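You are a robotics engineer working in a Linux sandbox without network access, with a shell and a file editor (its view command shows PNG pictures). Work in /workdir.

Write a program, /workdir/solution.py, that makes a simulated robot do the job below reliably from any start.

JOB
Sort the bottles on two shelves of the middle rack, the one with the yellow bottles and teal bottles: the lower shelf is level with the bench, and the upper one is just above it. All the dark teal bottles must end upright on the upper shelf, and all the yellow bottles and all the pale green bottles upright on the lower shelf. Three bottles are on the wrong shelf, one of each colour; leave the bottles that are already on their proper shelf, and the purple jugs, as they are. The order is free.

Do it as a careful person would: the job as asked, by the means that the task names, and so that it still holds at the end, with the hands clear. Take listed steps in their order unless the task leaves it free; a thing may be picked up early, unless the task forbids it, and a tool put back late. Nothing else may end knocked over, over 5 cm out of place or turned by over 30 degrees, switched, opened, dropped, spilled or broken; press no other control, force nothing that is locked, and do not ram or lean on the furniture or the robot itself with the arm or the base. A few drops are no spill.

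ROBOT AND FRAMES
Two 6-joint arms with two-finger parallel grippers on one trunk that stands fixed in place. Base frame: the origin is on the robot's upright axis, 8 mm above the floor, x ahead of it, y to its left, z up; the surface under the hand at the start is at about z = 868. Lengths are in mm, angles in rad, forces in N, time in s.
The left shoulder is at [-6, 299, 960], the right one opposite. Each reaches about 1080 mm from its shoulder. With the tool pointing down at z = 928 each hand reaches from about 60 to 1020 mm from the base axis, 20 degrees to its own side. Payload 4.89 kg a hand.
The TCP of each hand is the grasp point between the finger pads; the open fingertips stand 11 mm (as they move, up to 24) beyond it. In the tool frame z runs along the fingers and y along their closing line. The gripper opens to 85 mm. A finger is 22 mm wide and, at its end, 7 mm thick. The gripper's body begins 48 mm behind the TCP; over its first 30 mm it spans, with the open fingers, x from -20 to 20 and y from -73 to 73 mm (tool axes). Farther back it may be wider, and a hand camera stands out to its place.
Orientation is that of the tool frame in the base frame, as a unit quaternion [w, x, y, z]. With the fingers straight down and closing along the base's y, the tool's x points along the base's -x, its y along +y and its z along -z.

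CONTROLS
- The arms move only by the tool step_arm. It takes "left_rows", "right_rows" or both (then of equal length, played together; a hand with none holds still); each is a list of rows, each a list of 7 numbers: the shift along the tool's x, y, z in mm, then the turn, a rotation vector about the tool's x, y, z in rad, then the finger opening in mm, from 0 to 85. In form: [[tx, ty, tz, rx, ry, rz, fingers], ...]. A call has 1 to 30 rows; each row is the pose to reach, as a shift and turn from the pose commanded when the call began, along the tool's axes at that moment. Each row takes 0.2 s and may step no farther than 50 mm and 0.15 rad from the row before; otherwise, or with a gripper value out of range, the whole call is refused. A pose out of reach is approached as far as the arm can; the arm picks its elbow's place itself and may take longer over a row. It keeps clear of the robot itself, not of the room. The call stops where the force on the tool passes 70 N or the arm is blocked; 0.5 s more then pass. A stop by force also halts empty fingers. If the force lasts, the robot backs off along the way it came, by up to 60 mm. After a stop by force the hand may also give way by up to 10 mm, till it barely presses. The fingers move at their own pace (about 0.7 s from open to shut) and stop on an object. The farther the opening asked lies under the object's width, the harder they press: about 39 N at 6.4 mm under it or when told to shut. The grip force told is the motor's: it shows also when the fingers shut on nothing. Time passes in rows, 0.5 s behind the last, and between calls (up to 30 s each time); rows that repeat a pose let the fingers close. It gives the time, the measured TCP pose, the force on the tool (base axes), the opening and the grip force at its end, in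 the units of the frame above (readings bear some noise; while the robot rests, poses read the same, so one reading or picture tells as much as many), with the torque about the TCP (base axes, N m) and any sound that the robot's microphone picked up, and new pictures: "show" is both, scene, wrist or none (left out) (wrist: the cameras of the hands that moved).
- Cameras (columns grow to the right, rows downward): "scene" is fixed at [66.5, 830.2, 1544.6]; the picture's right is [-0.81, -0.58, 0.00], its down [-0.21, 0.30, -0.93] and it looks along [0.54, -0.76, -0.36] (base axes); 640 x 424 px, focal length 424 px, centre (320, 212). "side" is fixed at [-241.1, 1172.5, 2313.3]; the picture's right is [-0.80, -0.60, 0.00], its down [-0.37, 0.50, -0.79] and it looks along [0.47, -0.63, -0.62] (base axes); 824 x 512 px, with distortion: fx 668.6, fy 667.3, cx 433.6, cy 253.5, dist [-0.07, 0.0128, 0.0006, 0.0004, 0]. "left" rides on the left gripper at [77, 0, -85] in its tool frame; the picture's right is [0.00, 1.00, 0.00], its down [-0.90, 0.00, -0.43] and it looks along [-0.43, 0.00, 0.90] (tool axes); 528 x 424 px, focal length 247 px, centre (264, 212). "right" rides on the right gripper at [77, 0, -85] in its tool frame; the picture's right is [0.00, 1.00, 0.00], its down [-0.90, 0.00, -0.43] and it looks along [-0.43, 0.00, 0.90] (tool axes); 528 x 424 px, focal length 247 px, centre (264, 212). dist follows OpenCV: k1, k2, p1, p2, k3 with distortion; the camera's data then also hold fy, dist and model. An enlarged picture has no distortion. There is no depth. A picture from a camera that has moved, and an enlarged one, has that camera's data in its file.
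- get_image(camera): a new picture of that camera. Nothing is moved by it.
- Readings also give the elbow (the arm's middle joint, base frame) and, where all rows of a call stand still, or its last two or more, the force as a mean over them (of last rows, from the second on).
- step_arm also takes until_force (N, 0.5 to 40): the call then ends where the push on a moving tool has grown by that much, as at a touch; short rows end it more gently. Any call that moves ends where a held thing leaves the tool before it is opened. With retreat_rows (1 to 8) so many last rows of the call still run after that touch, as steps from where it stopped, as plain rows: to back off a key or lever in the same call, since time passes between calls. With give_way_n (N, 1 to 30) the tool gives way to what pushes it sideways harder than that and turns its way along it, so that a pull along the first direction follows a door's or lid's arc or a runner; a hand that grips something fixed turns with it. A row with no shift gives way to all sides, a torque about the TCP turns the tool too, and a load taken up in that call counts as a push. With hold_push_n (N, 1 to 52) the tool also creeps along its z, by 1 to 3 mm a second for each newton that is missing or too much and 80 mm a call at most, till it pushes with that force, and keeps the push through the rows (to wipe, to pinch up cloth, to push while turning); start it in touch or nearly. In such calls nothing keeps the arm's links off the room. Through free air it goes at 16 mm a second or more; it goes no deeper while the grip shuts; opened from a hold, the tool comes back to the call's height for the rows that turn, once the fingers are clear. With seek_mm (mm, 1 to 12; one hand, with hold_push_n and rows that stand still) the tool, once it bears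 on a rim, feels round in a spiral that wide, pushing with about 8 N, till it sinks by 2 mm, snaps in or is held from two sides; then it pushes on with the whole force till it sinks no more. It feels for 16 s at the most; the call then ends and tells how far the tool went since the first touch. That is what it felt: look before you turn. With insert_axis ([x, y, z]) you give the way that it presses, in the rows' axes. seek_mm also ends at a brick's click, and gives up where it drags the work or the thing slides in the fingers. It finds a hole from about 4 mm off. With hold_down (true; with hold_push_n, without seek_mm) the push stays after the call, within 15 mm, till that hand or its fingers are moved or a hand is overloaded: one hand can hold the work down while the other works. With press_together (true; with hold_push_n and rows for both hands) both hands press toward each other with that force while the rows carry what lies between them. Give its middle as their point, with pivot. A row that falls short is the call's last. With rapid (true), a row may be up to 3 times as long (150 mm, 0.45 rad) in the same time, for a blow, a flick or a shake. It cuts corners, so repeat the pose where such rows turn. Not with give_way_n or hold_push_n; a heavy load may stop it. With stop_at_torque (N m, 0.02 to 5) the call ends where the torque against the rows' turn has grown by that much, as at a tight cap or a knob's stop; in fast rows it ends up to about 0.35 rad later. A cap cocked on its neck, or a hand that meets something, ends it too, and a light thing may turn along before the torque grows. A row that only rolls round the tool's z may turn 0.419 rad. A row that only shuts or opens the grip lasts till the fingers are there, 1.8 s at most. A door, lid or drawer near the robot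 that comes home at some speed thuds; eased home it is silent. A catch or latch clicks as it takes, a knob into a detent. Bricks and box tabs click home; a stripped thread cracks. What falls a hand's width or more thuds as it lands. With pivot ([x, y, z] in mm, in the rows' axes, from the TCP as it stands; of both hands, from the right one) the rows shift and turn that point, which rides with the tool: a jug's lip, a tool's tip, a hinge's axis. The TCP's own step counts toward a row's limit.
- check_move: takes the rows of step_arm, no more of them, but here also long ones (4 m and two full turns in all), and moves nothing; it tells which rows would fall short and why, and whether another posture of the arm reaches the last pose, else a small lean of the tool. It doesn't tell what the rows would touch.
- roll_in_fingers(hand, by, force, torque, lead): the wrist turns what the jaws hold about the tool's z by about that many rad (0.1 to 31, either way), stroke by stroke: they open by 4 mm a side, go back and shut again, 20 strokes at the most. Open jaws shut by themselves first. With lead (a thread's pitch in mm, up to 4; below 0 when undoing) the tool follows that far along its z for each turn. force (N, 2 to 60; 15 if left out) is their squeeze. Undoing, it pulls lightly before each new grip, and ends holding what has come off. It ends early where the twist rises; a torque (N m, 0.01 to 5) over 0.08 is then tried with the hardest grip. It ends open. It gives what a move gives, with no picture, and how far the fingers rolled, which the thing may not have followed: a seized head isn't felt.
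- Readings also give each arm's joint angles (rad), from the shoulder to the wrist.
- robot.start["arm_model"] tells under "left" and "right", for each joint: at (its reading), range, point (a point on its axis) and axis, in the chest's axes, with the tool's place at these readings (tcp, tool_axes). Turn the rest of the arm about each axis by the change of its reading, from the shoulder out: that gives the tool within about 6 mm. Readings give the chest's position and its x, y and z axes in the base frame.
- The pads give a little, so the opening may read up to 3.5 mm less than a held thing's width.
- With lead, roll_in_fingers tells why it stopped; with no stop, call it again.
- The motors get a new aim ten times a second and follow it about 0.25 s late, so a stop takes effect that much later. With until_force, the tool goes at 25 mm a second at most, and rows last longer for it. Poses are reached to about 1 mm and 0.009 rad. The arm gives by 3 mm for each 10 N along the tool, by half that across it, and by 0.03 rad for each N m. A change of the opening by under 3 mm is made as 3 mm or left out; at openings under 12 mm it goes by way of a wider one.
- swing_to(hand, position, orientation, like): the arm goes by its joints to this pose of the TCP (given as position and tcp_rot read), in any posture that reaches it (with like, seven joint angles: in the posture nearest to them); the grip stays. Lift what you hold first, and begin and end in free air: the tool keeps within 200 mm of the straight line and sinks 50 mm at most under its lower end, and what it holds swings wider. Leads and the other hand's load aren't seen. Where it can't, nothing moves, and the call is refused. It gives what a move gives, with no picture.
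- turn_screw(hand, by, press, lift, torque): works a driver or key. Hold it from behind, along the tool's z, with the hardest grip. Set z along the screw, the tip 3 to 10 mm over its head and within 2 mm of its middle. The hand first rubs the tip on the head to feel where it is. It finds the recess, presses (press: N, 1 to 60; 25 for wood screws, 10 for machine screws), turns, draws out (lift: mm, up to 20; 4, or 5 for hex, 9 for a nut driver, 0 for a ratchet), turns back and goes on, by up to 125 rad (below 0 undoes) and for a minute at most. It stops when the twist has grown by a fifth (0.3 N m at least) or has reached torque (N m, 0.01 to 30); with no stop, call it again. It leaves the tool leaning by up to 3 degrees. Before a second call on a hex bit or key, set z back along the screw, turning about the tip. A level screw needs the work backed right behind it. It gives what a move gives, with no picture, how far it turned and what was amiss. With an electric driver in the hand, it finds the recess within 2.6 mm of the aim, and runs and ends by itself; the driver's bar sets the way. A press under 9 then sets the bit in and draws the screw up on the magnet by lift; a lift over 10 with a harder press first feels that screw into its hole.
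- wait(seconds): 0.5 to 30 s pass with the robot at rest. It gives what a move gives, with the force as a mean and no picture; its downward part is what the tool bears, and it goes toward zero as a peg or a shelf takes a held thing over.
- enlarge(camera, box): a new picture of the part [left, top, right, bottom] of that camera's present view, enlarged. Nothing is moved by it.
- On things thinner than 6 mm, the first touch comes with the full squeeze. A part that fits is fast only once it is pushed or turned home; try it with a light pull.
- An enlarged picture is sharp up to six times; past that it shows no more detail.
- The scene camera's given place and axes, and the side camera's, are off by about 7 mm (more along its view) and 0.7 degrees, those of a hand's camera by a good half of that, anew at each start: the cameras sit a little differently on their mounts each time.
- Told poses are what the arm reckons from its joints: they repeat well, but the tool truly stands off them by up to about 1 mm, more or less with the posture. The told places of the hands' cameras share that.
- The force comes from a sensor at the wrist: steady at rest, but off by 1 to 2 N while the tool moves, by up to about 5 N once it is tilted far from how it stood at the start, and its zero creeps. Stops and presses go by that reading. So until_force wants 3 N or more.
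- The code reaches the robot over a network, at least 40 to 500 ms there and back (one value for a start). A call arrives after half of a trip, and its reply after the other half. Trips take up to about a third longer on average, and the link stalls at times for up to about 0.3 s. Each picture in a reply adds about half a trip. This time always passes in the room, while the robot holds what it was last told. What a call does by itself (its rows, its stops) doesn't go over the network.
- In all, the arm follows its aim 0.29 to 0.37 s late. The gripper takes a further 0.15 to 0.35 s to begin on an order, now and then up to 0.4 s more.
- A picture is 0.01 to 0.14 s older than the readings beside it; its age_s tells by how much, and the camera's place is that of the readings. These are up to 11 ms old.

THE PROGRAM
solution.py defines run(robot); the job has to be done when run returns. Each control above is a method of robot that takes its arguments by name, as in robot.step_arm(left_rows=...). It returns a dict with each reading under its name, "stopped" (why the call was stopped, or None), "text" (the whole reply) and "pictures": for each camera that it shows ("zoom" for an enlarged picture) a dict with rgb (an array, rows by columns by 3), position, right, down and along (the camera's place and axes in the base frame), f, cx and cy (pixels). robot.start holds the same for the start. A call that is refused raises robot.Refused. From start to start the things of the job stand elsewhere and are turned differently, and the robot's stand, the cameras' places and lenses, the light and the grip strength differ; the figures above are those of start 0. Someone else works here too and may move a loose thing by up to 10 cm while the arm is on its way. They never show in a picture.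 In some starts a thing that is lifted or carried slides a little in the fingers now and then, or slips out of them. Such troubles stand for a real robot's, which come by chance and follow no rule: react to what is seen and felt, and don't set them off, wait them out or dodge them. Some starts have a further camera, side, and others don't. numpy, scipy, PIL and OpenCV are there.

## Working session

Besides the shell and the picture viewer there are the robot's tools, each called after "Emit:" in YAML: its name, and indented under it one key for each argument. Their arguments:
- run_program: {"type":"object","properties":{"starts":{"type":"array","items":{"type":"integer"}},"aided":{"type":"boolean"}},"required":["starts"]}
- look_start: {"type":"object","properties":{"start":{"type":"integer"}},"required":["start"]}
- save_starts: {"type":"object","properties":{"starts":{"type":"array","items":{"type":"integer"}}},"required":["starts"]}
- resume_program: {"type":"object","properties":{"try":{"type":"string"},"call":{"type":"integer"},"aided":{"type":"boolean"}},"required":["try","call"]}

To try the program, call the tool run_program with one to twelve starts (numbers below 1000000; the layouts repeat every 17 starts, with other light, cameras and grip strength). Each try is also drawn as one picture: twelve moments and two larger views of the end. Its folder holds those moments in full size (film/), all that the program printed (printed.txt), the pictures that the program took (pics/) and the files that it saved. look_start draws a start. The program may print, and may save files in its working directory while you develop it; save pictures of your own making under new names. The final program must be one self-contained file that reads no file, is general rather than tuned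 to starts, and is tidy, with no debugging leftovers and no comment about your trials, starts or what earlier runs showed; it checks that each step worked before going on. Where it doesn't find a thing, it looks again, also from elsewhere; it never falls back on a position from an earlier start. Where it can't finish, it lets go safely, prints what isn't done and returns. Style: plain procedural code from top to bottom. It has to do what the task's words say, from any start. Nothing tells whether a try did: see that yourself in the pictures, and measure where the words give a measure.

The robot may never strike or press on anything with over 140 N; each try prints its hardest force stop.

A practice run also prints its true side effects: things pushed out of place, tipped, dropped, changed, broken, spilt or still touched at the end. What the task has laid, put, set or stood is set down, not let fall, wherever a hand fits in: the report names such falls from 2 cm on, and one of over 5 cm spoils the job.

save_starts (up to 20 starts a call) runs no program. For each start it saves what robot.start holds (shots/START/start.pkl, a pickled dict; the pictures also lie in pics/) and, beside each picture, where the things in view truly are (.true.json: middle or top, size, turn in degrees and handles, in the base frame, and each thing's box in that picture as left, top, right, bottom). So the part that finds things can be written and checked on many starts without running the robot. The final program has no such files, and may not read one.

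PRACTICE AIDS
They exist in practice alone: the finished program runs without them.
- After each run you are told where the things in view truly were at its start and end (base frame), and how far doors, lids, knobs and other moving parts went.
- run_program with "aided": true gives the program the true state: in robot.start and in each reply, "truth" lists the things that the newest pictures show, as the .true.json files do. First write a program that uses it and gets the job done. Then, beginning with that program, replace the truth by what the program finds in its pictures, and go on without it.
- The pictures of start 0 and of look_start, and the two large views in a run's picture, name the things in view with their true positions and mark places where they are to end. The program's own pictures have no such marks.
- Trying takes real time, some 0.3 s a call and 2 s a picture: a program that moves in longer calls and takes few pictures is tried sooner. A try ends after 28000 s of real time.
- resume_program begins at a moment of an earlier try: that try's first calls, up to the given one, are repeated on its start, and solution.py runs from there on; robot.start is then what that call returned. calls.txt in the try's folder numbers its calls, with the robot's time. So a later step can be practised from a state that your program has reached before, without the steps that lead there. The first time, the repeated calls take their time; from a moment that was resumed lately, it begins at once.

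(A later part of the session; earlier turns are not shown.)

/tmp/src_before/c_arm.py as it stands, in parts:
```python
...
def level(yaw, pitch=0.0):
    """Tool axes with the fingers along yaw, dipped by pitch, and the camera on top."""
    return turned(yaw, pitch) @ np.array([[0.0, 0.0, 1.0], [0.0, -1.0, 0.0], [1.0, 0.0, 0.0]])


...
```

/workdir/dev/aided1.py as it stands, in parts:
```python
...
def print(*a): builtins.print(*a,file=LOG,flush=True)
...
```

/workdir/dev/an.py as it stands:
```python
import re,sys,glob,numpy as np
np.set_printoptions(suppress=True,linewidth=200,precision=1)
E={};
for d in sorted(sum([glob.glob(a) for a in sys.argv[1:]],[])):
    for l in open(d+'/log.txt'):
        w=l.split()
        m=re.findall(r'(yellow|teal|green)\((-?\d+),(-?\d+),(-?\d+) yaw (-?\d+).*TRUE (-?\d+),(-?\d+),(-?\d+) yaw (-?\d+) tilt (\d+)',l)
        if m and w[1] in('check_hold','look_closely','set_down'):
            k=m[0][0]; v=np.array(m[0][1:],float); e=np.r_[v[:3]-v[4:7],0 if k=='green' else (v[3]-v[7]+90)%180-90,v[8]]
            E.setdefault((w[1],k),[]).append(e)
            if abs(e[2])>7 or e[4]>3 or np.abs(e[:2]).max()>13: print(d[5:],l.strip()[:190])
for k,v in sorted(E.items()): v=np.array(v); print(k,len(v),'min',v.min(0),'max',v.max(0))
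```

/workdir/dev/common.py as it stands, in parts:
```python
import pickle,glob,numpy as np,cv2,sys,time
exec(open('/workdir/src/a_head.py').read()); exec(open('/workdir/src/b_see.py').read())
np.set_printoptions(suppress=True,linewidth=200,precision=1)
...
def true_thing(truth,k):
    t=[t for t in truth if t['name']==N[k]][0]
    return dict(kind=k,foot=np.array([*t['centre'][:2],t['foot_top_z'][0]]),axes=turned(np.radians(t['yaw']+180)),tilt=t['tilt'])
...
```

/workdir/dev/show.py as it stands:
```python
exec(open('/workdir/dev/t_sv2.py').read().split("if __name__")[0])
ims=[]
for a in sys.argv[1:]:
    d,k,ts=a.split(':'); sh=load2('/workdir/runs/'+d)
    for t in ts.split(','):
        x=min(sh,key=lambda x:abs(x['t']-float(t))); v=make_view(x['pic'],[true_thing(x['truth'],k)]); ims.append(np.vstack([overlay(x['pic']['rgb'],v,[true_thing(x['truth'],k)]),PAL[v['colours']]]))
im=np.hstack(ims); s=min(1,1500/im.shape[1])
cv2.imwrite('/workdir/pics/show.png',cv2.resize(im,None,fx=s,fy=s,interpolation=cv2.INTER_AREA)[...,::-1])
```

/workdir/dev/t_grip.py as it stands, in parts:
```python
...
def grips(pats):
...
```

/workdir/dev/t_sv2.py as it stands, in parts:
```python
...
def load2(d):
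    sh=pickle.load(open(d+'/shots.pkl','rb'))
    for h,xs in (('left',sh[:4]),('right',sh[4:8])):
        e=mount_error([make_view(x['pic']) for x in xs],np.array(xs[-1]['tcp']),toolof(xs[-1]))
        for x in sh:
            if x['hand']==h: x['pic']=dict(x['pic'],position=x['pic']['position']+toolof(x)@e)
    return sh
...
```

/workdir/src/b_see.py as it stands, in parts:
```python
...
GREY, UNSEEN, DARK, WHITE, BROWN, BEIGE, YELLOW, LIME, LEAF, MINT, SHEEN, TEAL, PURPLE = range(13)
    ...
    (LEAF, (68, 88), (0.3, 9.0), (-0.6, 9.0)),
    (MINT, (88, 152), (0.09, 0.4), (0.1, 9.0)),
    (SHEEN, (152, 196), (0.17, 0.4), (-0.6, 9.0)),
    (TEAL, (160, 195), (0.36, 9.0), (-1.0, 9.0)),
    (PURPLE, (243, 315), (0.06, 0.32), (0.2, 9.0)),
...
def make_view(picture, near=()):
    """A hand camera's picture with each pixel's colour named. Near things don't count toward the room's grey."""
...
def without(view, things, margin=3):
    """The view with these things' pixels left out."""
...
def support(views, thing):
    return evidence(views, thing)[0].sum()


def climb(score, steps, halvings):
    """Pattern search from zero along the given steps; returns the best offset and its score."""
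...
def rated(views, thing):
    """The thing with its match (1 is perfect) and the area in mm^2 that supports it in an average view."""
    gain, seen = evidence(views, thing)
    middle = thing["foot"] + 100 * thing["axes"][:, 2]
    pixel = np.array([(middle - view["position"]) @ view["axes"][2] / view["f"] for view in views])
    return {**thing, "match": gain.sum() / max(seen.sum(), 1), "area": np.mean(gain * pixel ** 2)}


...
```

Emit:
run_program:
  starts: [37,38,39,42,45,47,50,53,64]
  aided: true

```text
start 37: the program ran to its end; ended at 303 s after 166 calls; force stops 0; side effects: none; picture: runs/014_start37/film.png
truly, at the start (base frame, mm): bathroom cleaner bottle middle [799.0, -16.0, 1355.0], turned 37.0 degrees; centre rack third shelf top [904.0, -88.0, 868.0], turned -95.0 degrees; toilet cleaner bottle middle [816.0, 106.0, 961.0], turned -101.0 degrees; centre rack fourth shelf top [904.0, -88.0, 1242.0], turned -95.0 degrees; bleach bottle middle [806.0, -243.0, 1342.0], turned -138.0 degrees; price card middle [734.0, 146.0, 1574.0], turned -95.0 degrees; price card middle [683.0, -385.0, 1575.0], turned -95.0 degrees; toilet cleaner cap middle [793.0, 184.0, 1435.0], turned -98.0 degrees; toilet cleaner bottle middle [790.0, 164.0, 1335.0], turned -98.0 degrees; bathroom cleaner cap middle [799.0, -16.0, 1467.0], turned 37.0 degrees
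truly, at the end (base frame, mm): bathroom cleaner bottle middle [828.0, 75.0, 981.0], turned -5.0 degrees; centre rack third shelf top [904.0, -88.0, 868.0], turned -95.0 degrees; toilet cleaner bottle middle [809.0, -164.0, 1335.0], turned 175.0 degrees; centre rack fourth shelf top [904.0, -88.0, 1242.0], turned -95.0 degrees; bleach bottle middle [790.0, -70.0, 968.0], turned -138.0 degrees; price card middle [674.0, -487.0, 1207.0], turned -95.0 degrees; floor cleaner jug middle [741.0, -422.0, 1363.0], turned -103.0 degrees; price card middle [683.0, -385.0, 1575.0], turned -95.0 degrees; floor cleaner cap middle [742.0, -416.0, 1481.0], turned -103.0 degrees; spray bottle trigger middle [571.0, -707.0, 1093.0], turned to -0.0 degrees (shut 0.0, open 20.0); lavender washing powder box middle [715.0, -436.0, 1705.0], turned -96.0 degrees; price card middle [748.0, 303.0, 1205.0], turned -95.0 degrees; toilet cleaner cap middle [815.0, 313.0, 1435.0], turned -99.0 degrees
truly, parts that move: spray bottle trigger turns from 0 (shut) to 20 (open) degrees: -0 at the start, -0 to -0 on the way, -0 at the end
Done: the green bottle stands on the lower shelf.
Done: the yellow bottle stands on the lower shelf.
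Done: the teal bottle stands on the upper shelf.

start 38: the program ran to its end; ended at 251 s after 145 calls; force stops 0; side effects: none; picture: runs/014_start38/film.png
truly, at the start (base frame, mm): bathroom cleaner bottle middle [755.0, 82.0, 1369.0], turned -51.0 degrees; centre rack third shelf top [882.0, -52.0, 882.0], turned -92.0 degrees; toilet cleaner bottle middle [781.0, 135.0, 976.0], turned -98.0 degrees; centre rack fourth shelf top [882.0, -52.0, 1256.0], turned -92.0 degrees; bleach bottle middle [800.0, -212.0, 1357.0], turned 125.0 degrees; price card middle [696.0, 170.0, 1589.0], turned -92.0 degrees; price card middle [681.0, -363.0, 1590.0], turned -92.0 degrees; toilet cleaner cap middle [753.0, 212.0, 1450.0], turned -95.0 degrees; bathroom cleaner cap middle [755.0, 82.0, 1482.0], turned -51.0 degrees; toilet cleaner bottle middle [752.0, 192.0, 1350.0], turned -95.0 degrees; lemon washing powder box middle [719.0, -252.0, 1720.0], turned -91.0 degrees; lemon washing powder box middle [725.0, -98.0, 1720.0], turned -92.0 degrees
truly, at the end (base frame, mm): bathroom cleaner bottle middle [791.0, -13.0, 995.0], turned -88.0 degrees; centre rack third shelf top [882.0, -52.0, 882.0], turned -92.0 degrees; toilet cleaner bottle middle [768.0, 33.0, 1350.0], turned 175.0 degrees; centre rack fourth shelf top [882.0, -52.0, 1256.0], turned -92.0 degrees; bleach bottle middle [768.0, 106.0, 983.0], turned 128.0 degrees; price card middle [678.0, -465.0, 1221.0], turned -92.0 degrees; floor cleaner jug middle [741.0, -396.0, 1378.0], turned -100.0 degrees; floor cleaner cap middle [742.0, -390.0, 1495.0], turned -100.0 degrees; price card middle [681.0, -363.0, 1590.0], turned -92.0 degrees; spray bottle trigger middle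 [590.0, -691.0, 1108.0], turned to -0.0 degrees (shut 0.0, open 20.0); price card middle [701.0, 328.0, 1220.0], turned -92.0 degrees; toilet cleaner cap middle [767.0, 342.0, 1450.0], turned -96.0 degrees; toilet cleaner bottle middle [765.0, 322.0, 1350.0], turned -96.0 degrees; lavender washing powder box middle [716.0, -412.0, 1720.0], turned -92.0 degrees
truly, parts that move: spray bottle trigger turns from 0 (shut) to 20 (open) degrees: -0 at the start, -0 to -0 on the way, -0 at the end
Done: the green bottle stands on the lower shelf.
Done: the yellow bottle stands on the lower shelf.
Done: the teal bottle stands on the upper shelf.

start 39: the program ran to its end; ended at 261 s after 144 calls; force stops 0; side effects: none; picture: runs/014_start39/film.png
truly, at the start (base frame, mm): bathroom cleaner bottle middle [788.0, 78.0, 1357.0], turned -48.0 degrees; centre rack third shelf top [881.0, -14.0, 870.0], turned -88.0 degrees; toilet cleaner bottle middle [752.0, 159.0, 964.0], turned -155.0 degrees; centre rack fourth shelf top [881.0, -14.0, 1244.0], turned -88.0 degrees; bleach bottle middle [787.0, -181.0, 1345.0], turned -18.0 degrees; price card middle [681.0, 196.0, 1577.0], turned -88.0 degrees; toilet cleaner cap middle [735.0, 242.0, 1438.0], turned -91.0 degrees; price card middle [700.0, -337.0, 1578.0], turned -88.0 degrees; toilet cleaner bottle middle [735.0, 221.0, 1338.0], turned -91.0 degrees; bathroom cleaner cap middle [788.0, 78.0, 1470.0], turned -48.0 degrees; lemon washing powder box middle [720.0, 84.0, 1707.0], turned -89.0 degrees; bleach cap middle [787.0, -181.0, 1440.0], turned -18.0 degrees; lavender washing powder box middle [716.0, 237.0, 1707.0], turned -87.0 degrees; toilet cleaner cap middle [740.0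, 372.0, 1438.0], turned -92.0 degrees
truly, at the end (base frame, mm): bathroom cleaner bottle middle [784.0, 202.0, 983.0], turned 2.0 degrees; toilet cleaner bottle middle [768.0, -50.0, 1338.0], turned -171.0 degrees; centre rack fourth shelf top [881.0, -14.0, 1244.0], turned -88.0 degrees; bleach bottle middle [764.0, -23.0, 971.0], turned -18.0 degrees; price card middle [703.0, -439.0, 1209.0], turned -88.0 degrees; toilet cleaner cap middle [740.0, 372.0, 1438.0], turned -92.0 degrees; price card middle [676.0, 354.0, 1208.0], turned -88.0 degrees; toilet cleaner bottle middle [740.0, 352.0, 1338.0], turned -92.0 degrees; floor cleaner jug middle [762.0, -366.0, 1366.0], turned -96.0 degrees; price card middle [700.0, -337.0, 1578.0], turned -88.0 degrees; floor cleaner cap middle [762.0, -361.0, 1483.0], turned -96.0 degrees; spray bottle trigger middle [630.0, -671.0, 1095.0], turned to -0.0 degrees (shut 0.0, open 20.0); toilet cleaner cap middle [735.0, 242.0, 1438.0], turned -91.0 degrees; lavender washing powder box middle [709.0, 391.0, 1707.0], turned -88.0 degrees; toilet cleaner bottle middle [735.0, 221.0, 1338.0], turned -91.0 degrees
truly, parts that move: spray bottle trigger turns from 0 (shut) to 20 (open) degrees: -0 at the start, -0 to -0 on the way, -0 at the end
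Done: the green bottle stands on the lower shelf.
Done: the yellow bottle stands on the lower shelf.
Done: the teal bottle stands on the upper shelf.

start 42: the program ran to its end; ended at 215 s after 126 calls; force stops 0; side effects: none; picture: runs/014_start42/film.png
truly, at the start (base frame, mm): bathroom cleaner bottle middle [830.0, 163.0, 1364.0], turned -57.0 degrees; centre rack third shelf top [936.0, 62.0, 877.0], turned -85.0 degrees; toilet cleaner bottle middle [810.0, 220.0, 970.0], turned -171.0 degrees; centre rack fourth shelf top [936.0, 62.0, 1251.0], turned -85.0 degrees; bleach bottle middle [843.0, -103.0, 1351.0], turned 33.0 degrees; price card middle [724.0, 260.0, 1583.0], turned -85.0 degrees; price card middle [773.0, -271.0, 1584.0], turned -85.0 degrees
truly, at the end (base frame, mm): bathroom cleaner bottle middle [841.0, 78.0, 990.0], turned -83.0 degrees; centre rack third shelf top [936.0, 62.0, 877.0], turned -85.0 degrees; toilet cleaner bottle middle [813.0, 136.0, 1344.0], turned -175.0 degrees; centre rack fourth shelf top [936.0, 62.0, 1251.0], turned -85.0 degrees; bleach bottle middle [803.0, 210.0, 977.0], turned 38.0 degrees; toilet cleaner cap middle [773.0, 439.0, 1445.0], turned -89.0 degrees; price card middle [710.0, 417.0, 1214.0], turned -85.0 degrees; toilet cleaner bottle middle [774.0, 418.0, 1344.0], turned -89.0 degrees; toilet cleaner cap middle [776.0, 308.0, 1445.0], turned -88.0 degrees; spray bottle trigger middle [723.0, -608.0, 1102.0], turned to -0.0 degrees (shut 0.0, open 20.0); price card middle [783.0, -373.0, 1216.0], turned -85.0 degrees; toilet cleaner bottle middle [777.0, 288.0, 1344.0], turned -88.0 degrees; price card middle [724.0, 260.0, 1583.0], turned -85.0 degrees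; lavender washing powder box middle [741.0, 456.0, 1714.0], turned -85.0 degrees
truly, parts that move: spray bottle trigger turns from 0 (shut) to 20 (open) degrees: -0 at the start, -0 to -0 on the way, -0 at the end
Done: the green bottle stands on the lower shelf.
Done: the yellow bottle stands on the lower shelf.
Done: the teal bottle stands on the upper shelf.

start 45: the program ran to its end; ended at 275 s after 169 calls; force stops 0; side effects: none; picture: runs/014_start45/film.png
truly, at the start (base frame, mm): bathroom cleaner bottle middle [771.0, 118.0, 1370.0], turned 50.0 degrees; centre rack third shelf top [893.0, -5.0, 883.0], turned -88.0 degrees; toilet cleaner bottle middle [779.0, 174.0, 976.0], turned -94.0 degrees; centre rack fourth shelf top [893.0, -5.0, 1257.0], turned -88.0 degrees; bleach bottle middle [800.0, -173.0, 1357.0], turned -18.0 degrees; price card middle [692.0, 203.0, 1589.0], turned -88.0 degrees; toilet cleaner cap middle [746.0, 249.0, 1451.0], turned -91.0 degrees; bathroom cleaner cap middle [771.0, 118.0, 1482.0], turned 50.0 degrees; price card middle [714.0, -330.0, 1590.0], turned -88.0 degrees; toilet cleaner bottle middle [746.0, 228.0, 1350.0], turned -91.0 degrees; bleach cap middle [800.0, -173.0, 1452.0], turned -18.0 degrees; lemon washing powder box middle [731.0, 92.0, 1720.0], turned -88.0 degrees; lavender washing powder box middle [727.0, 244.0, 1720.0], turned -87.0 degrees
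truly, at the end (base frame, mm): bathroom cleaner bottle middle [786.0, 222.0, 996.0], turned 10.0 degrees; centre rack third shelf top [893.0, -5.0, 883.0], turned -88.0 degrees; toilet cleaner bottle middle [775.0, -32.0, 1350.0], turned -171.0 degrees; centre rack fourth shelf top [893.0, -5.0, 1257.0], turned -88.0 degrees; bleach bottle middle [770.0, -18.0, 983.0], turned -14.0 degrees; price card middle [718.0, -432.0, 1222.0], turned -88.0 degrees; toilet cleaner cap middle [750.0, 380.0, 1451.0], turned -92.0 degrees; price card middle [686.0, 361.0, 1220.0], turned -88.0 degrees; toilet cleaner bottle middle [750.0, 359.0, 1350.0], turned -92.0 degrees; spray bottle trigger middle [646.0, -664.0, 1108.0], turned to -0.0 degrees (shut 0.0, open 20.0); floor cleaner jug middle [776.0, -358.0, 1378.0], turned -96.0 degrees; price card middle [714.0, -330.0, 1590.0], turned -88.0 degrees; floor cleaner cap middle [777.0, -353.0, 1496.0], turned -96.0 degrees; toilet cleaner cap middle [746.0, 249.0, 1451.0], turned -91.0 degrees; toilet cleaner bottle middle [746.0, 228.0, 1350.0], turned -91.0 degrees; lavender washing powder box middle [719.0, 398.0, 1720.0], turned -88.0 degrees
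truly, parts that move: spray bottle trigger turns from 0 (shut) to 20 (open) degrees: -0 at the start, -0 to -0 on the way, -0 at the end
Done: the green bottle stands on the lower shelf.
Done: the yellow bottle stands on the lower shelf.
Done: the teal bottle stands on the upper shelf.

start 47: the program ran to its end; ended at 309 s after 164 calls; force stops 0; side effects: none; picture: runs/014_start47/film.png
truly, at the start (base frame, mm): bathroom cleaner bottle middle [791.0, 103.0, 1360.0], turned 141.0 degrees; centre rack third shelf top [879.0, 11.0, 873.0], turned -87.0 degrees; toilet cleaner bottle middle [764.0, 190.0, 966.0], turned -93.0 degrees; centre rack fourth shelf top [879.0, 11.0, 1247.0], turned -87.0 degrees; bleach bottle middle [788.0, -157.0, 1347.0], turned -17.0 degrees; price card middle [677.0, 219.0, 1580.0], turned -87.0 degrees; toilet cleaner cap middle [731.0, 265.0, 1441.0], turned -90.0 degrees; price card middle [702.0, -314.0, 1580.0], turned -87.0 degrees; toilet cleaner bottle middle [731.0, 244.0, 1340.0], turned -90.0 degrees; bleach cap middle [788.0, -157.0, 1443.0], turned -17.0 degrees; bathroom cleaner cap middle [791.0, 103.0, 1472.0], turned 141.0 degrees; lemon washing powder box middle [717.0, 107.0, 1710.0], turned -88.0 degrees; lavender washing powder box middle [712.0, 260.0, 1710.0], turned -87.0 degrees; lemon washing powder box middle [726.0, -46.0, 1710.0], turned -87.0 degrees; lemon washing powder box middle [732.0, -200.0, 1710.0], turned -87.0 degrees; floor cleaner cap middle [765.0, -337.0, 1486.0], turned -95.0 degrees
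truly, at the end (base frame, mm): bathroom cleaner bottle middle [761.0, 33.0, 986.0], turned 177.0 degrees; centre rack third shelf top [879.0, 11.0, 873.0], turned -87.0 degrees; toilet cleaner bottle middle [758.0, 92.0, 1340.0], turned -177.0 degrees; centre rack fourth shelf top [879.0, 11.0, 1247.0], turned -87.0 degrees; bleach bottle middle [753.0, 166.0, 973.0], turned -3.0 degrees; toilet cleaner cap middle [734.0, 395.0, 1441.0], turned -91.0 degrees; price card middle [670.0, 376.0, 1211.0], turned -87.0 degrees; toilet cleaner bottle middle [734.0, 375.0, 1340.0], turned -91.0 degrees; price card middle [707.0, -416.0, 1212.0], turned -87.0 degrees; spray bottle trigger middle [636.0, -649.0, 1098.0], turned to -0.0 degrees (shut 0.0, open 20.0); floor cleaner jug middle [765.0, -342.0, 1368.0], turned -95.0 degrees; price card middle [702.0, -314.0, 1580.0], turned -87.0 degrees; floor cleaner cap middle [765.0, -337.0, 1486.0], turned -95.0 degrees; toilet cleaner cap middle [731.0, 265.0, 1441.0], turned -90.0 degrees; toilet cleaner bottle middle [731.0, 244.0, 1340.0], turned -90.0 degrees; lavender washing powder box middle [703.0, 414.0, 1710.0], turned -87.0 degrees
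truly, parts that move: spray bottle trigger turns from 0 (shut) to 20 (open) degrees: -0 at the start, -0 to -0 on the way, -0 at the end
Done: the green bottle stands on the lower shelf.
Done: the yellow bottle stands on the lower shelf.
Done: the teal bottle stands on the upper shelf.

start 50: the program ran to its end; ended at 374 s after 208 calls; force stops 0; side effects: none; picture: runs/014_start50/film.png
truly, at the start (base frame, mm): bathroom cleaner bottle middle [912.0, -56.0, 1360.0], turned -124.0 degrees; centre rack third shelf top [1001.0, -180.0, 873.0], turned -93.0 degrees; toilet cleaner bottle middle [906.0, -14.0, 966.0], turned -92.0 degrees; centre rack fourth shelf top [1001.0, -180.0, 1247.0], turned -93.0 degrees; bleach bottle middle [948.0, -334.0, 1347.0], turned -57.0 degrees; price card middle [830.0, 204.0, 1210.0], turned -93.0 degrees; toilet cleaner bottle middle [894.0, 196.0, 1340.0], turned -97.0 degrees; bathroom cleaner cap middle [889.0, 212.0, 1098.0], turned -89.0 degrees; toilet cleaner bottle middle [877.0, 66.0, 1340.0], turned -96.0 degrees; toilet cleaner cap middle [896.0, 217.0, 1441.0], turned -97.0 degrees
truly, at the end (base frame, mm): bathroom cleaner bottle middle [915.0, -36.0, 986.0], turned 177.0 degrees; centre rack third shelf top [1001.0, -180.0, 873.0], turned -93.0 degrees; toilet cleaner bottle middle [882.0, -227.0, 1340.0], turned -177.0 degrees; centre rack fourth shelf top [1001.0, -180.0, 1247.0], turned -93.0 degrees; bleach bottle middle [912.0, -185.0, 973.0], turned -65.0 degrees; price card middle [786.0, -588.0, 1212.0], turned -93.0 degrees; price card middle [791.0, -486.0, 1580.0], turned -93.0 degrees; floor cleaner jug middle [850.0, -520.0, 1368.0], turned -101.0 degrees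; floor cleaner cap middle [851.0, -515.0, 1486.0], turned -101.0 degrees
Trying again: the green bottle is not where it was
Trying again: the green bottle is not where it was
Trying again: the green bottle is not where it was
Done: the green bottle stands on the lower shelf.
Done: the yellow bottle stands on the lower shelf.
Done: the teal bottle stands on the upper shelf.

start 53: the program ran to its end; ended at 259 s after 145 calls; force stops 0; side effects: none; picture: runs/014_start53/film.png
truly, at the start (base frame, mm): bathroom cleaner bottle middle [737.0, 157.0, 1370.0], turned 107.0 degrees; centre rack third shelf top [879.0, 106.0, 883.0], turned -83.0 degrees; toilet cleaner bottle middle [740.0, 257.0, 976.0], turned -121.0 degrees; centre rack fourth shelf top [879.0, 106.0, 1257.0], turned -83.0 degrees; bleach bottle middle [800.0, -69.0, 1357.0], turned -13.0 degrees; price card middle [662.0, 297.0, 1589.0], turned -83.0 degrees; price card middle [727.0, -232.0, 1590.0], turned -83.0 degrees; toilet cleaner cap middle [712.0, 347.0, 1451.0], turned -86.0 degrees; bathroom cleaner cap middle [737.0, 157.0, 1482.0], turned 107.0 degrees; toilet cleaner bottle middle [714.0, 327.0, 1350.0], turned -86.0 degrees; bleach cap middle [800.0, -69.0, 1452.0], turned -13.0 degrees; floor cleaner cap middle [791.0, -250.0, 1496.0], turned -91.0 degrees
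truly, at the end (base frame, mm): bathroom cleaner bottle middle [764.0, 281.0, 996.0], turned 99.0 degrees; centre rack third shelf top [879.0, 106.0, 883.0], turned -83.0 degrees; toilet cleaner bottle middle [780.0, -20.0, 1350.0], turned -167.0 degrees; centre rack fourth shelf top [879.0, 106.0, 1257.0], turned -83.0 degrees; bleach bottle middle [761.0, 98.0, 983.0], turned -10.0 degrees; toilet cleaner cap middle [706.0, 478.0, 1451.0], turned -87.0 degrees; price card middle [643.0, 454.0, 1220.0], turned -83.0 degrees; toilet cleaner bottle middle [707.0, 457.0, 1350.0], turned -87.0 degrees; toilet cleaner cap middle [712.0, 347.0, 1451.0], turned -86.0 degrees; toilet cleaner bottle middle [714.0, 327.0, 1350.0], turned -86.0 degrees; price card middle [662.0, 297.0, 1589.0], turned -83.0 degrees; spray bottle trigger middle [686.0, -571.0, 1108.0], turned to -0.0 degrees (shut 0.0, open 20.0); bathroom cleaner cap middle [700.0, 472.0, 1108.0], turned -79.0 degrees; lavender washing powder box middle [673.0, 494.0, 1720.0], turned -83.0 degrees; price card middle [739.0, -334.0, 1222.0], turned -83.0 degrees
truly, parts that move: spray bottle trigger turns from 0 (shut) to 20 (open) degrees: -0 at the start, -0 to -0 on the way, -0 at the end
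Done: the green bottle stands on the lower shelf.
Done: the yellow bottle stands on the lower shelf.
Done: the teal bottle stands on the upper shelf.

start 64: the program ran to its end; ended at 310 s after 172 calls; force stops 0; side effects: none; picture: runs/014_start64/film.png
truly, at the start (base frame, mm): bathroom cleaner bottle middle [791.0, 103.0, 1360.0], turned 141.0 degrees; centre rack third shelf top [879.0, 11.0, 873.0], turned -87.0 degrees; toilet cleaner bottle middle [764.0, 190.0, 966.0], turned -93.0 degrees; bleach bottle middle [788.0, -157.0, 1347.0], turned -17.0 degrees; price card middle [677.0, 219.0, 1580.0], turned -87.0 degrees; toilet cleaner cap middle [731.0, 265.0, 1441.0], turned -90.0 degrees; price card middle [702.0, -314.0, 1580.0], turned -87.0 degrees; toilet cleaner bottle middle [731.0, 244.0, 1340.0], turned -90.0 degrees; bathroom cleaner cap middle [791.0, 103.0, 1472.0], turned 141.0 degrees; lemon washing powder box middle [717.0, 107.0, 1710.0], turned -88.0 degrees; bleach cap middle [788.0, -157.0, 1443.0], turned -17.0 degrees; lavender washing powder box middle [712.0, 260.0, 1710.0], turned -87.0 degrees; lemon washing powder box middle [732.0, -200.0, 1710.0], turned -87.0 degrees; lemon washing powder box middle [726.0, -46.0, 1710.0], turned -87.0 degrees; floor cleaner cap middle [765.0, -337.0, 1486.0], turned -95.0 degrees
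truly, at the end (base frame, mm): bathroom cleaner bottle middle [777.0, 229.0, 986.0], turned -176.0 degrees; centre rack third shelf top [879.0, 11.0, 873.0], turned -87.0 degrees; toilet cleaner bottle middle [766.0, -28.0, 1340.0], turned -172.0 degrees; bleach bottle middle [756.0, 17.0, 973.0], turned -9.0 degrees; toilet cleaner cap middle [734.0, 395.0, 1441.0], turned -91.0 degrees; price card middle [670.0, 376.0, 1211.0], turned -87.0 degrees; toilet cleaner bottle middle [734.0, 375.0, 1340.0], turned -91.0 degrees; price card middle [707.0, -416.0, 1212.0], turned -87.0 degrees; spray bottle trigger middle [636.0, -649.0, 1098.0], turned to -0.0 degrees (shut 0.0, open 20.0); floor cleaner jug middle [765.0, -342.0, 1368.0], turned -95.0 degrees; price card middle [702.0, -314.0, 1580.0], turned -87.0 degrees; floor cleaner cap middle [765.0, -337.0, 1486.0], turned -95.0 degrees; toilet cleaner cap middle [731.0, 265.0, 1441.0], turned -90.0 degrees; toilet cleaner bottle middle [731.0, 244.0, 1340.0], turned -90.0 degrees; lavender washing powder box middle [703.0, 414.0, 1710.0], turned -87.0 degrees; price card middle [677.0, 219.0, 1580.0], turned -87.0 degrees
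truly, parts that move: spray bottle trigger turns from 0 (shut) to 20 (open) degrees: -0 at the start, -0 to -0 on the way, -0 at the end
Done: the green bottle stands on the lower shelf.
Done: the yellow bottle stands on the lower shelf.
Done: the teal bottle stands on the upper shelf.
```

```bash
cd /workdir && grep -n -i -E "green|let_go|aim_error" runs/014_start50/log.txt | cut -c1-200 | head -40; python3 dev/an.py 'runs/014*'
```

```text
4:48 next_move {worth:-50.31 thing:green(945,-335,1252 yaw 0 up 1.0 m 0.69) hand:right grip:945,-335,1366 pitch:-0.12 yaw:0.00 opening:85.00 turn:None spot:907,-183,876 spot_yaw:-0.15}   
5:60 look_closely True green(947,-334,1250 yaw 0 up 1.0 m 0.74)  TRUE 948,-334,1247 yaw 123 tilt 0 
6:60 next_move {worth:-51.27 thing:green(947,-334,1250 yaw 0 up 1.0 m 0.74) hand:right grip:947,-334,1364 pitch:-0.12 yaw:0.00 opening:85.00 turn:None spot:907,-183,876 spot_yaw:-0.15}   
7:63 aim_error 0,0,0   TRUE 948,-334,1247 yaw 123 tilt 0 
8:66 aim_error 0,-0,0   TRUE 948,-334,1247 yaw 123 tilt 0 
9:72 let_go 948,-334,1365   
10:77 look_closely True green(947,-333,1251 yaw 0 up 1.0 m 0.74)  TRUE 948,-334,1247 yaw 123 tilt 0 
11:77 next_move {worth:-51.10 thing:green(947,-333,1251 yaw 0 up 1.0 m 0.74) hand:right grip:947,-333,1365 pitch:-0.12 yaw:0.00 opening:85.00 turn:None spot:907,-183,876 spot_yaw:-0.15}   
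12:80 aim_error 0,0,0   TRUE 948,-334,1247 yaw 123 tilt 0 
13:82 aim_error 0,-0,0   TRUE 948,-334,1247 yaw 123 tilt 0 
14:88 let_go 946,-334,1364   
15:93 look_closely True green(948,-333,1250 yaw 0 up 1.0 m 0.74)  TRUE 948,-334,1247 yaw 123 tilt 0 
16:93 next_move {worth:-51.70 thing:green(948,-333,1250 yaw 0 up 1.0 m 0.74) hand:right grip:948,-333,1364 pitch:-0.12 yaw:0.00 opening:85.00 turn:None spot:907,-183,876 spot_yaw:-0.15}   
17:97 aim_error -0,0,0   TRUE 948,-334,1247 yaw 123 tilt 0 
18:99 aim_error 0,-0,0   TRUE 948,-334,1247 yaw 123 tilt 0 
19:106 let_go 948,-333,1364   
20:111 look_closely True green(948,-334,1250 yaw 0 up 1.0 m 0.75)  TRUE 948,-334,1247 yaw 123 tilt 0 
21:111 next_move {worth:-51.42 thing:green(948,-334,1250 yaw 0 up 1.0 m 0.75) hand:right grip:948,-334,1364 pitch:-0.12 yaw:0.00 opening:85.00 turn:None spot:907,-183,876 spot_yaw:-0.15}   
22:114 aim_error 0,0,0   TRUE 948,-334,1247 yaw 123 tilt 0 
23:116 aim_error 0,-0,0   TRUE 948,-334,1247 yaw 123 tilt 0 
24:119 aim_error -0,1,0   TRUE 948,-334,1247 yaw 123 tilt 0 
26:124 check_hold -  w 60.0 gf 32 Fz -7.0 hold(slid 0.00 bias 3.00)green(949,-335,1270 yaw 0 up 1.0 m 0.00)  TRUE 949,-335,1267 yaw 123 tilt 0 
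27:129 check_hold -  w 60.0 gf 32 Fz -6.0 hold(slid 0.00 bias 3.00)green(709,-336,1289 yaw 0 up 1.0 m 0.00)  TRUE 710,-336,1286 yaw 123 tilt 0 
29:137 check_hold -  w 59.2 gf 30 Fz -6.8 hold(slid 0.00 bias 3.00)green(717,-155,914 yaw -8 up 1.0 m 0.00)  TRUE 718,-155,912 yaw 116 tilt 4 
30:141 check_hold -  w 59.2 gf 29 Fz -7.2 hold(slid 0.00 bias 3.00)green(907,-184,893 yaw -8 up 1.0 m 0.00)  TRUE 903,-184,888 yaw 115 tilt 5 
32:148 set_down green(907,-184,876 yaw -8 up 1.0 m 0.00)   TRUE 912,-185,873 yaw 115 tilt 0 
33:154 look_closely True green(912,-185,876 yaw 0 up 1.0 m 0.81)  TRUE 912,-185,873 yaw 115 tilt 0 
37:173 aim_error 1,-1,0   TRUE 906,-14,873 yaw 88 tilt 0 
38:175 aim_error 0,-1,0   TRUE 906,-14,873 yaw 88 tilt 0 
39:180 aim_error -0,1,0   TRUE 906,-14,873 yaw 88 tilt 0 
45:211 aim_error 0,0,0   TRUE 906,-15,873 yaw 21 tilt 0 
46:213 aim_error 0,-0,0   TRUE 906,-15,873 yaw 21 tilt 0 
47:218 aim_error 0,-0,0   TRUE 906,-15,873 yaw 21 tilt 0 
60:263 aim_error 0,0,0   TRUE 912,-56,1247 yaw 56 tilt 0 
61:265 aim_error 0,-0,0   TRUE 912,-56,1247 yaw 56 tilt 0 
62:269 aim_error -0,0,0   TRUE 912,-56,1247 yaw 56 tilt 0 
74:311 aim_error 0,0,0   TRUE 898,-94,1247 yaw -3 tilt 0 
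75:313 aim_error 0,0,0   TRUE 898,-94,1247 yaw -3 tilt 0 
76:317 aim_error 0,-0,0   TRUE 898,-94,1247 yaw -3 tilt 0 
89:368 look_closely True green(911,-184,876 yaw 0 up 1.0 m 0.82)  TRUE 912,-185,873 yaw 115 tilt 0 
014_start50 137 check_hold -  w 59.2 gf 30 Fz -6.8 hold(slid 0.00 bias 3.00)green(717,-155,914 yaw -8 up 1.0 m 0.00)  TRUE 718,-155,912 yaw 116 tilt 4
014_start50 141 check_hold -  w 59.2 gf 29 Fz -7.2 hold(slid 0.00 bias 3.00)green(907,-184,893 yaw -8 up 1.0 m 0.00)  TRUE 903,-184,888 yaw 115 tilt 5
014_start50 276 check_hold -  w 46.4 gf 31 Fz -2.1 hold(slid 30.00 bias -10.50)yellow(912,-56,1237 yaw 25 up 1.0 m 0.00)  TRUE 914,-55,1247 yaw 36 tilt 1
014_start50 284 check_hold -  w 46.4 gf 31 Fz -5.9 hold(slid 28.50 bias -10.50)yellow(719,-150,1284 yaw 25 up 1.0 m 0.00)  TRUE 721,-149,1293 yaw 35 tilt 1
014_start50 290 check_hold -  w 43.2 gf 32 Fz -7.5 hold(slid 36.00 bias -10.50)yellow(721,-83,1281 yaw -2 up 1.0 m 0.00)  TRUE 724,-84,1287 yaw -3 tilt 5
014_start50 294 check_hold -  w 43.2 gf 32 Fz -7.3 hold(slid 34.50 bias -10.50)yellow(887,-92,1267 yaw -2 up 1.0 m 0.00)  TRUE 889,-92,1271 yaw -3 tilt 4
('check_hold', 'green') 36 min [-2. -2.  0.  0.  0.] max [4. 2. 5. 0. 5.]
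('check_hold', 'teal') 36 min [-7. -3. -3. -4.  0.] max [0. 1. 3. 0. 1.]
('check_hold', 'yellow') 41 min [ -4.  -3. -10. -11.   0.] max [1. 2. 3. 2. 5.]
('look_closely', 'green') 27 min [-2. -2.  1.  0.  0.] max [1. 2. 4. 0. 0.]
('look_closely', 'teal') 34 min [-10.  -5.  -1.  -8.   0.] max [-1.  2.  2.  0.  0.]
('look_closely', 'yellow') 29 min [-3. -2. -1. -5.  0.] max [3. 2. 3. 5. 0.]
('set_down', 'green') 9 min [-5. -1. -2.  0.  0.] max [2. 1. 4. 0. 0.]
('set_down', 'teal') 16 min [-9. -1. -2. -8.  0.] max [0. 8. 4. 0. 0.]
('set_down', 'yellow') 15 min [-11.  -1.  -2. -16.   0.] max [ 4.  2.  4. 19.  0.]
```

```bash
cd /workdir && python3 dev/show.py 014_start50:green:66,69,119,141; sed -n 56,75p runs/014_start50/log.txt | cut -c1-330
```

```text
252 look_closely True teal(877,-226,1247 yaw 1 up 1.0 m 0.97)  TRUE 882,-227,1247 yaw 3 tilt 0 
252 next_move {worth:-110.40 thing:yellow(908,-55,1250 yaw -123 up 1.0 m 0.85) hand:right grip:908,-55,1370 pitch:-0.30 yaw:0.45 opening:82.76 turn:None spot:886,-92,1249 spot_yaw:-0.05}   
259 look_closely True yellow(911,-55,1248 yaw 57 up 1.0 m 0.95)  TRUE 912,-56,1247 yaw 56 tilt 0 
259 next_move {worth:-111.95 thing:yellow(911,-55,1248 yaw 57 up 1.0 m 0.95) hand:right grip:911,-55,1368 pitch:-0.30 yaw:0.45 opening:83.59 turn:None spot:886,-92,1249 spot_yaw:-0.05}   
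263 aim_error 0,0,0   TRUE 912,-56,1247 yaw 56 tilt 0 
265 aim_error 0,-0,0   TRUE 912,-56,1247 yaw 56 tilt 0 
269 aim_error -0,0,0   TRUE 912,-56,1247 yaw 56 tilt 0 
272 take hold(slid 0.00 bias -10.50)  w 48.0 gf 32 Fz -1.2   TRUE 914,-55,1247 yaw 41 tilt 0 
276 check_hold -  w 46.4 gf 31 Fz -2.1 hold(slid 30.00 bias -10.50)yellow(912,-56,1237 yaw 25 up 1.0 m 0.00)  TRUE 914,-55,1247 yaw 36 tilt 1 
278 check_hold -  w 46.4 gf 32 Fz -6.5 hold(slid 25.50 bias -10.50)yellow(911,-56,1273 yaw 25 up 1.0 m 0.00)  TRUE 913,-54,1279 yaw 36 tilt 1 
284 check_hold -  w 46.4 gf 31 Fz -5.9 hold(slid 28.50 bias -10.50)yellow(719,-150,1284 yaw 25 up 1.0 m 0.00)  TRUE 721,-149,1293 yaw 35 tilt 1 
287 check_spot True   TRUE 700,-298,1294 yaw 3 tilt 4 
290 check_hold -  w 43.2 gf 32 Fz -7.5 hold(slid 36.00 bias -10.50)yellow(721,-83,1281 yaw -2 up 1.0 m 0.00)  TRUE 724,-84,1287 yaw -3 tilt 5 
294 check_hold -  w 43.2 gf 32 Fz -7.3 hold(slid 34.50 bias -10.50)yellow(887,-92,1267 yaw -2 up 1.0 m 0.00)  TRUE 889,-92,1271 yaw -3 tilt 4 
297 lower True   
301 set_down yellow(887,-93,1249 yaw -2 up 1.0 m 0.00)   TRUE 898,-94,1247 yaw -3 tilt 0 
308 look_closely True yellow(896,-93,1249 yaw -4 up 1.0 m 0.93)  TRUE 898,-94,1247 yaw -3 tilt 0 
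308 next_move {worth:-67.53 thing:yellow(896,-93,1249 yaw -4 up 1.0 m 0.93) hand:right grip:896,-93,1369 pitch:-0.12 yaw:0.05 opening:71.36 turn:None spot:914,-33,876 spot_yaw:-0.05}   
311 aim_error 0,0,0   TRUE 898,-94,1247 yaw -3 tilt 0 
313 aim_error 0,0,0   TRUE 898,-94,1247 yaw -3 tilt 0 
```

View /workdir/pics/show.png

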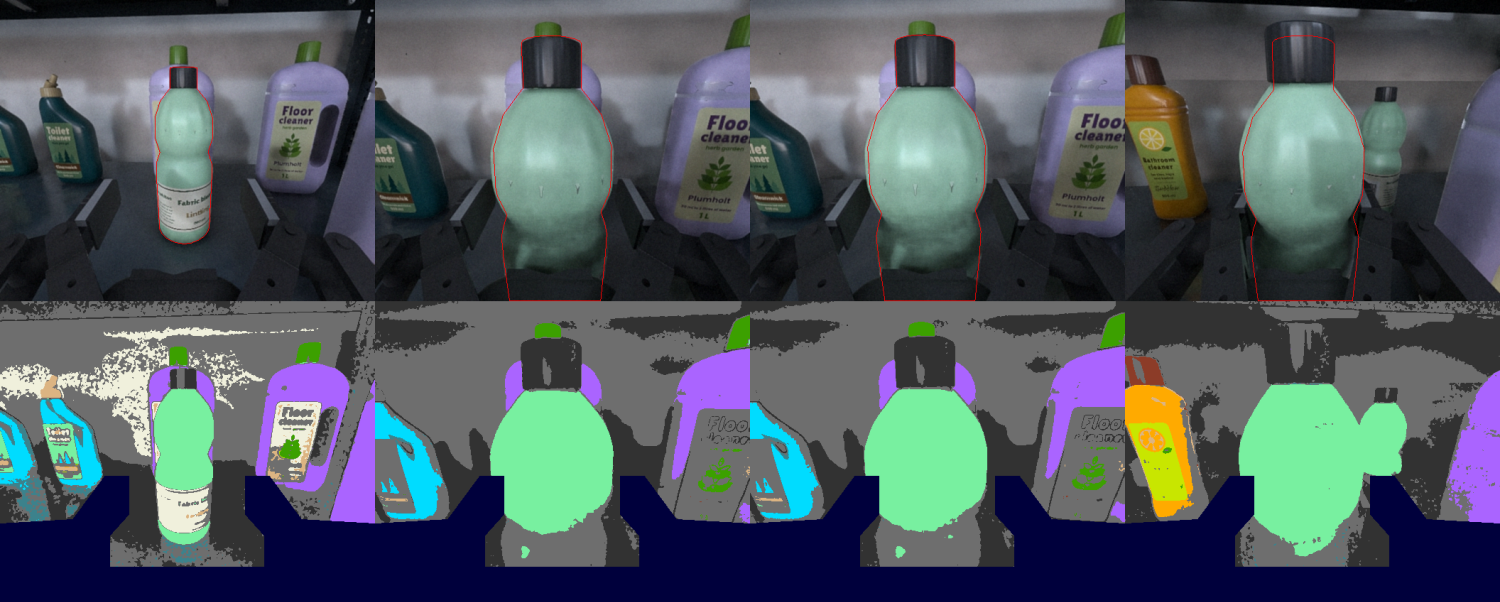

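```bash
cd /workdir && cat > /tmp/g.py <<'EOF'
__name__='x'
exec(open('/workdir/dev/t_grip.py').read())
sh=load2('runs/014_start50')
x=min(sh,key=lambda x:abs(x['t']-69)); T=true_thing(x['truth'],'green'); v=make_view(x['pic'],[T])
for dz in range(-12,60,6):
    G={**T,'foot':T['foot']+[dz,0,3]}; print(dz,support([v],G),'%.2f'%rated([v],G)['match'])
red, green, blue = cv2.split(np.log(cv2.GaussianBlur(x['pic']["rgb"].astype(np.float32), (0, 0), 0.9) + 6))
ch = red - (green + blue) / 2, 0.866 * (green - blue), np.maximum(np.maximum(red, green), blue)
room = without({**v,'colours':v['colours']*0}, [T], 25)["colours"] != UNSEEN
warm, fresh, bright = (c - np.median(c[room]) for c in ch)
for r in range(290,380,12):
    print(r,[('%d'%(np.degrees(np.arctan2(fresh[r,c],warm[r,c]))%360),'%.2f'%np.hypot(warm[r,c],fresh[r,c]),'%.1f'%bright[r,c]) for c in (200,230,260,290,315,345)])
EOF
python3 /tmp/g.py
```

```text
-12 14537.5 0.28
-6 17056.69921875 0.36
0 18930.5 0.43
6 19182.80078125 0.46
12 19267.400390625 0.50
18 19269.5 0.53
24 19206.30078125 0.56
30 19134.5 0.59
36 19121.400390625 0.62
42 18761.900390625 0.64
48 17785.19921875 0.63
54 16576.900390625 0.62
290 [('131', '0.19', '0.4'), ('132', '0.18', '0.5'), ('138', '0.20', '0.4'), ('134', '0.20', '0.4'), ('140', '0.22', '0.1'), ('144', '0.04', '-1.1')]
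302 [('130', '0.21', '0.4'), ('134', '0.20', '0.4'), ('137', '0.22', '0.4'), ('140', '0.21', '0.2'), ('139', '0.17', '-0.3'), ('190', '0.08', '-1.1')]
314 [('136', '0.18', '0.0'), ('137', '0.21', '0.2'), ('140', '0.21', '0.2'), ('139', '0.20', '0.1'), ('141', '0.19', '-0.4'), ('231', '0.09', '-0.6')]
326 [('138', '0.19', '-0.3'), ('139', '0.20', '0.1'), ('136', '0.19', '0.1'), ('139', '0.20', '0.0'), ('145', '0.19', '-0.3'), ('229', '0.07', '-0.7')]
338 [('135', '0.19', '-0.4'), ('142', '0.21', '-0.1'), ('140', '0.20', '0.0'), ('142', '0.21', '-0.0'), ('141', '0.21', '-0.7'), ('288', '0.04', '-0.7')]
350 [('134', '0.17', '-0.3'), ('139', '0.20', '-0.1'), ('142', '0.21', '-0.0'), ('142', '0.21', '-0.1'), ('127', '0.23', '-0.8'), ('257', '0.02', '-0.9')]
362 [('135', '0.21', '-0.1'), ('142', '0.20', '-0.3'), ('141', '0.21', '-0.2'), ('141', '0.21', '-0.7'), ('135', '0.24', '-0.9'), ('203', '0.06', '-1.0')]
374 [('137', '0.19', '-0.2'), ('136', '0.21', '-0.7'), ('141', '0.22', '-0.5'), ('121', '0.18', '-0.9'), ('143', '0.20', '-0.6'), ('227', '0.06', '-0.9')]
```

```bash
cd /workdir && python3 - <<'EOF'
p='src/b_see.py'; s=open(p).read()
s=s.replace('''    (MINT, (88, 152), (0.09, 0.4), (0.1, 9.0)),
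''','''    (MINT, (88, 152), (0.09, 0.4), (0.1, 9.0)),
    (MINT, (110, 150), (0.15, 0.4), (-0.8, 0.1)),
''')
open(p,'w').write(s)
EOF
cat > /tmp/g.py <<'EOF'
__name__='x'
exec(open('/workdir/dev/t_grip.py').read())
C=grips(sys.argv[1:]); rng=np.random.default_rng(0)
for stage in (0,1):
    for extra in (0,25):
     E={}
     for name,k,S in C:
        pic,T,tool,t=S[stage]; tool=level(np.arctan2(tool[1,2],tool[0,2]))
        n=rng.normal(0,[1.5,1,3])-[-2,0,extra]; G={**T,'foot':T['foot']+tool@n}; v=make_view(pic,[G])
        sh=lambda o:{**G,'foot':G['foot']+tool@o}
        o,m=climb(lambda o:support([v],sh(o)),[[0,4,0],[0,0,6]],4)
        E.setdefault(k,[]).append(np.r_[o[1:],100*rated([v],sh(o))['match'],100*support([v],G)/m])
     for k,v in sorted(E.items()): v=np.array(v); print(stage,extra,k,len(v),'mean',v.mean(0),'min',v.min(0),'max',v.max(0))
EOF
python3 /tmp/g.py 'runs/01[234]*'; cat dev/t_fit.py | head -50
```

```text
0 0 green 33 mean [ 0.  -0.6 77.8 96. ] min [-2.  -6.8 67.1 88.4] max [  2.    6.8  86.1 100. ]
0 0 teal 33 mean [ -0.7  -5.1 111.3  95.9] min [ -3.  -13.5  95.2  87.9] max [  1.5   0.8 119.8  99.9]
0 0 tealN 24 mean [ 0.2 -1.8 82.7 98.1] min [-2.  -9.  68.5 94.7] max [  2.5   3.8 102.9 100. ]
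0 0 yellow 41 mean [ 0.2 -1.7 92.1 96.4] min [ -3.  -10.5  83.1  85.9] max [  4.    5.2  99.8 100. ]
0 25 green 33 mean [-0.1 25.1 78.  53.6] min [-3.  18.  68.1 37.3] max [ 3.  31.5 85.4 68. ]
0 25 teal 33 mean [ -0.3  19.8 111.5  84.9] min [ -3.   10.5 101.1  72.1] max [  2.5  28.5 117.3  94.2]
0 25 tealN 24 mean [ 0.2 21.8 82.3 77.5] min [-1.5 12.8 66.8 64. ] max [  2.5  31.5 100.3  89.4]
0 25 yellow 41 mean [-0.2 22.9 92.2 77.7] min [-3.5 16.5 83.8 65.4] max [  4.   30.8 100.6  91.8]
1 0 green 33 mean [ 0.  -0.8 76.2 98.1] min [-3.  -7.5 64.5 92.6] max [ 3.5  5.2 84.4 99.8]
1 0 teal 33 mean [  0.1  -3.5 106.7  96.1] min [-2.5 -9.  98.5 88.3] max [  2.5   3.  116.1 100. ]
1 0 tealN 24 mean [-0.4 -0.8 95.1 89.6] min [-3.  -8.2 31.9 69.3] max [  1.5   6.8 115.4 100. ]
1 0 yellow 41 mean [ 0.  -2.  80.8 96.9] min [-2.  -8.2 68.9 91.1] max [  2.5   3.   93.5 100. ]
1 25 green 33 mean [ 0.1 24.  76.1 69.6] min [-2.  16.5 64.5 48.6] max [ 2.  30.  84.  82.5]
1 25 teal 33 mean [ -0.4  23.2 106.3  73. ] min [-3.  15.  93.9 41.3] max [  2.   29.2 116.4  88.6]
1 25 tealN 24 mean [ -0.9  24.2  92.1 -11.3] min [  -2.5   17.2   27.6 -131.5] max [  2.   29.2 115.2  14.9]
1 25 yellow 41 mean [-0.3 24.2 81.4 38.4] min [-3.  16.5 69.9  1.5] max [ 2.  31.5 93.5 77.1]
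exec(open('/workdir/dev/t_sv2.py').read().split("if __name__")[0])
import re,os
def cases(pats):
    C=[]
    for d in sorted(sum([glob.glob(a) for a in pats],[])):
        c='/tmp/fit_'+os.path.basename(d)+'.pkl'
        if not os.path.exists(c):
            sh=load2(d); R=[]
            for l in open(d+'/log.txt'):
                m=re.match(r'(\d+) look_closely True (\w+)',l)
                if m:
                    xs=[x for x in sh if x['t']<=int(m[1])+0.6][-2:]; V=[make_view(x['pic']) for x in xs]
                    T=true_thing(xs[-1]['truth'],m[2])
                    F=find_standing(V,T['foot'][2]+2,SECTIONS,T['foot'][:2]-207,T['foot'][:2]+213)
                    f=min([f for f in F if f['kind']==m[2]],key=lambda f:apart(f['foot'],T['foot']))
                    for v in V: del v['bright']
                    R.append((d[5:]+':'+m[2]+':'+m[1],V,T,f,F))
            pickle.dump(R,open(c,'wb'))
        C+=pickle.load(open(c,'rb'))
    return C
def err(f,T): return np.r_[f['foot']-T['foot'],0 if f['kind']=='green' else np.degrees(wrapped(yaw_of(f)-yaw_of(T),np.pi))]
def report(name,C,fn):
    t=time.time(); E={}
    for c in C: E.setdefault(c[2]['kind'],[]).append(np.r_[err(fn(c),c[2])])
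    for k,v in E.items(): v=np.array(v); print(name,k,len(v),'mean',v.mean(0),'sd',v.std(0),'max',np.abs(v).max(0))
    print('  %.2f s each'%((time.time()-t)/len(C)))
if __name__=='__main__':
    C=cases(sys.argv[1:])
    report('base',C,lambda c:c[3])
    for c in C:
        e=err(c[3],c[2])
        if abs(e[3])>7 or abs(e[0])>8: print(c[0],e,evidence(c[1],c[3])[0].sum(),evidence(c[1],c[2])[0].sum(),np.linalg.norm(c[1][0]['position']-c[1][1]['position']))
    from scipy.optimize import minimize
    def nm(c):
        V,f=c[1],c[3]
        mv=lambda o:{**f,'foot':f['foot']+o[:3],'axes':turned(yaw_of(f)+o[3]/30)}
        r=minimize(lambda o:-evidence(V,mv(o))[0].sum(),np.zeros(4),method='Nelder-Mead',options=dict(initial_simplex=np.r_[np.zeros((1,4)),np.diag([-8,3,3,8])],maxfev=200,xatol=0.3,fatol=3))
        return mv(r.x)
    report('nm',C,nm)
    report('again',C,lambda c:fit_standing(c[1],c[3],5))
```

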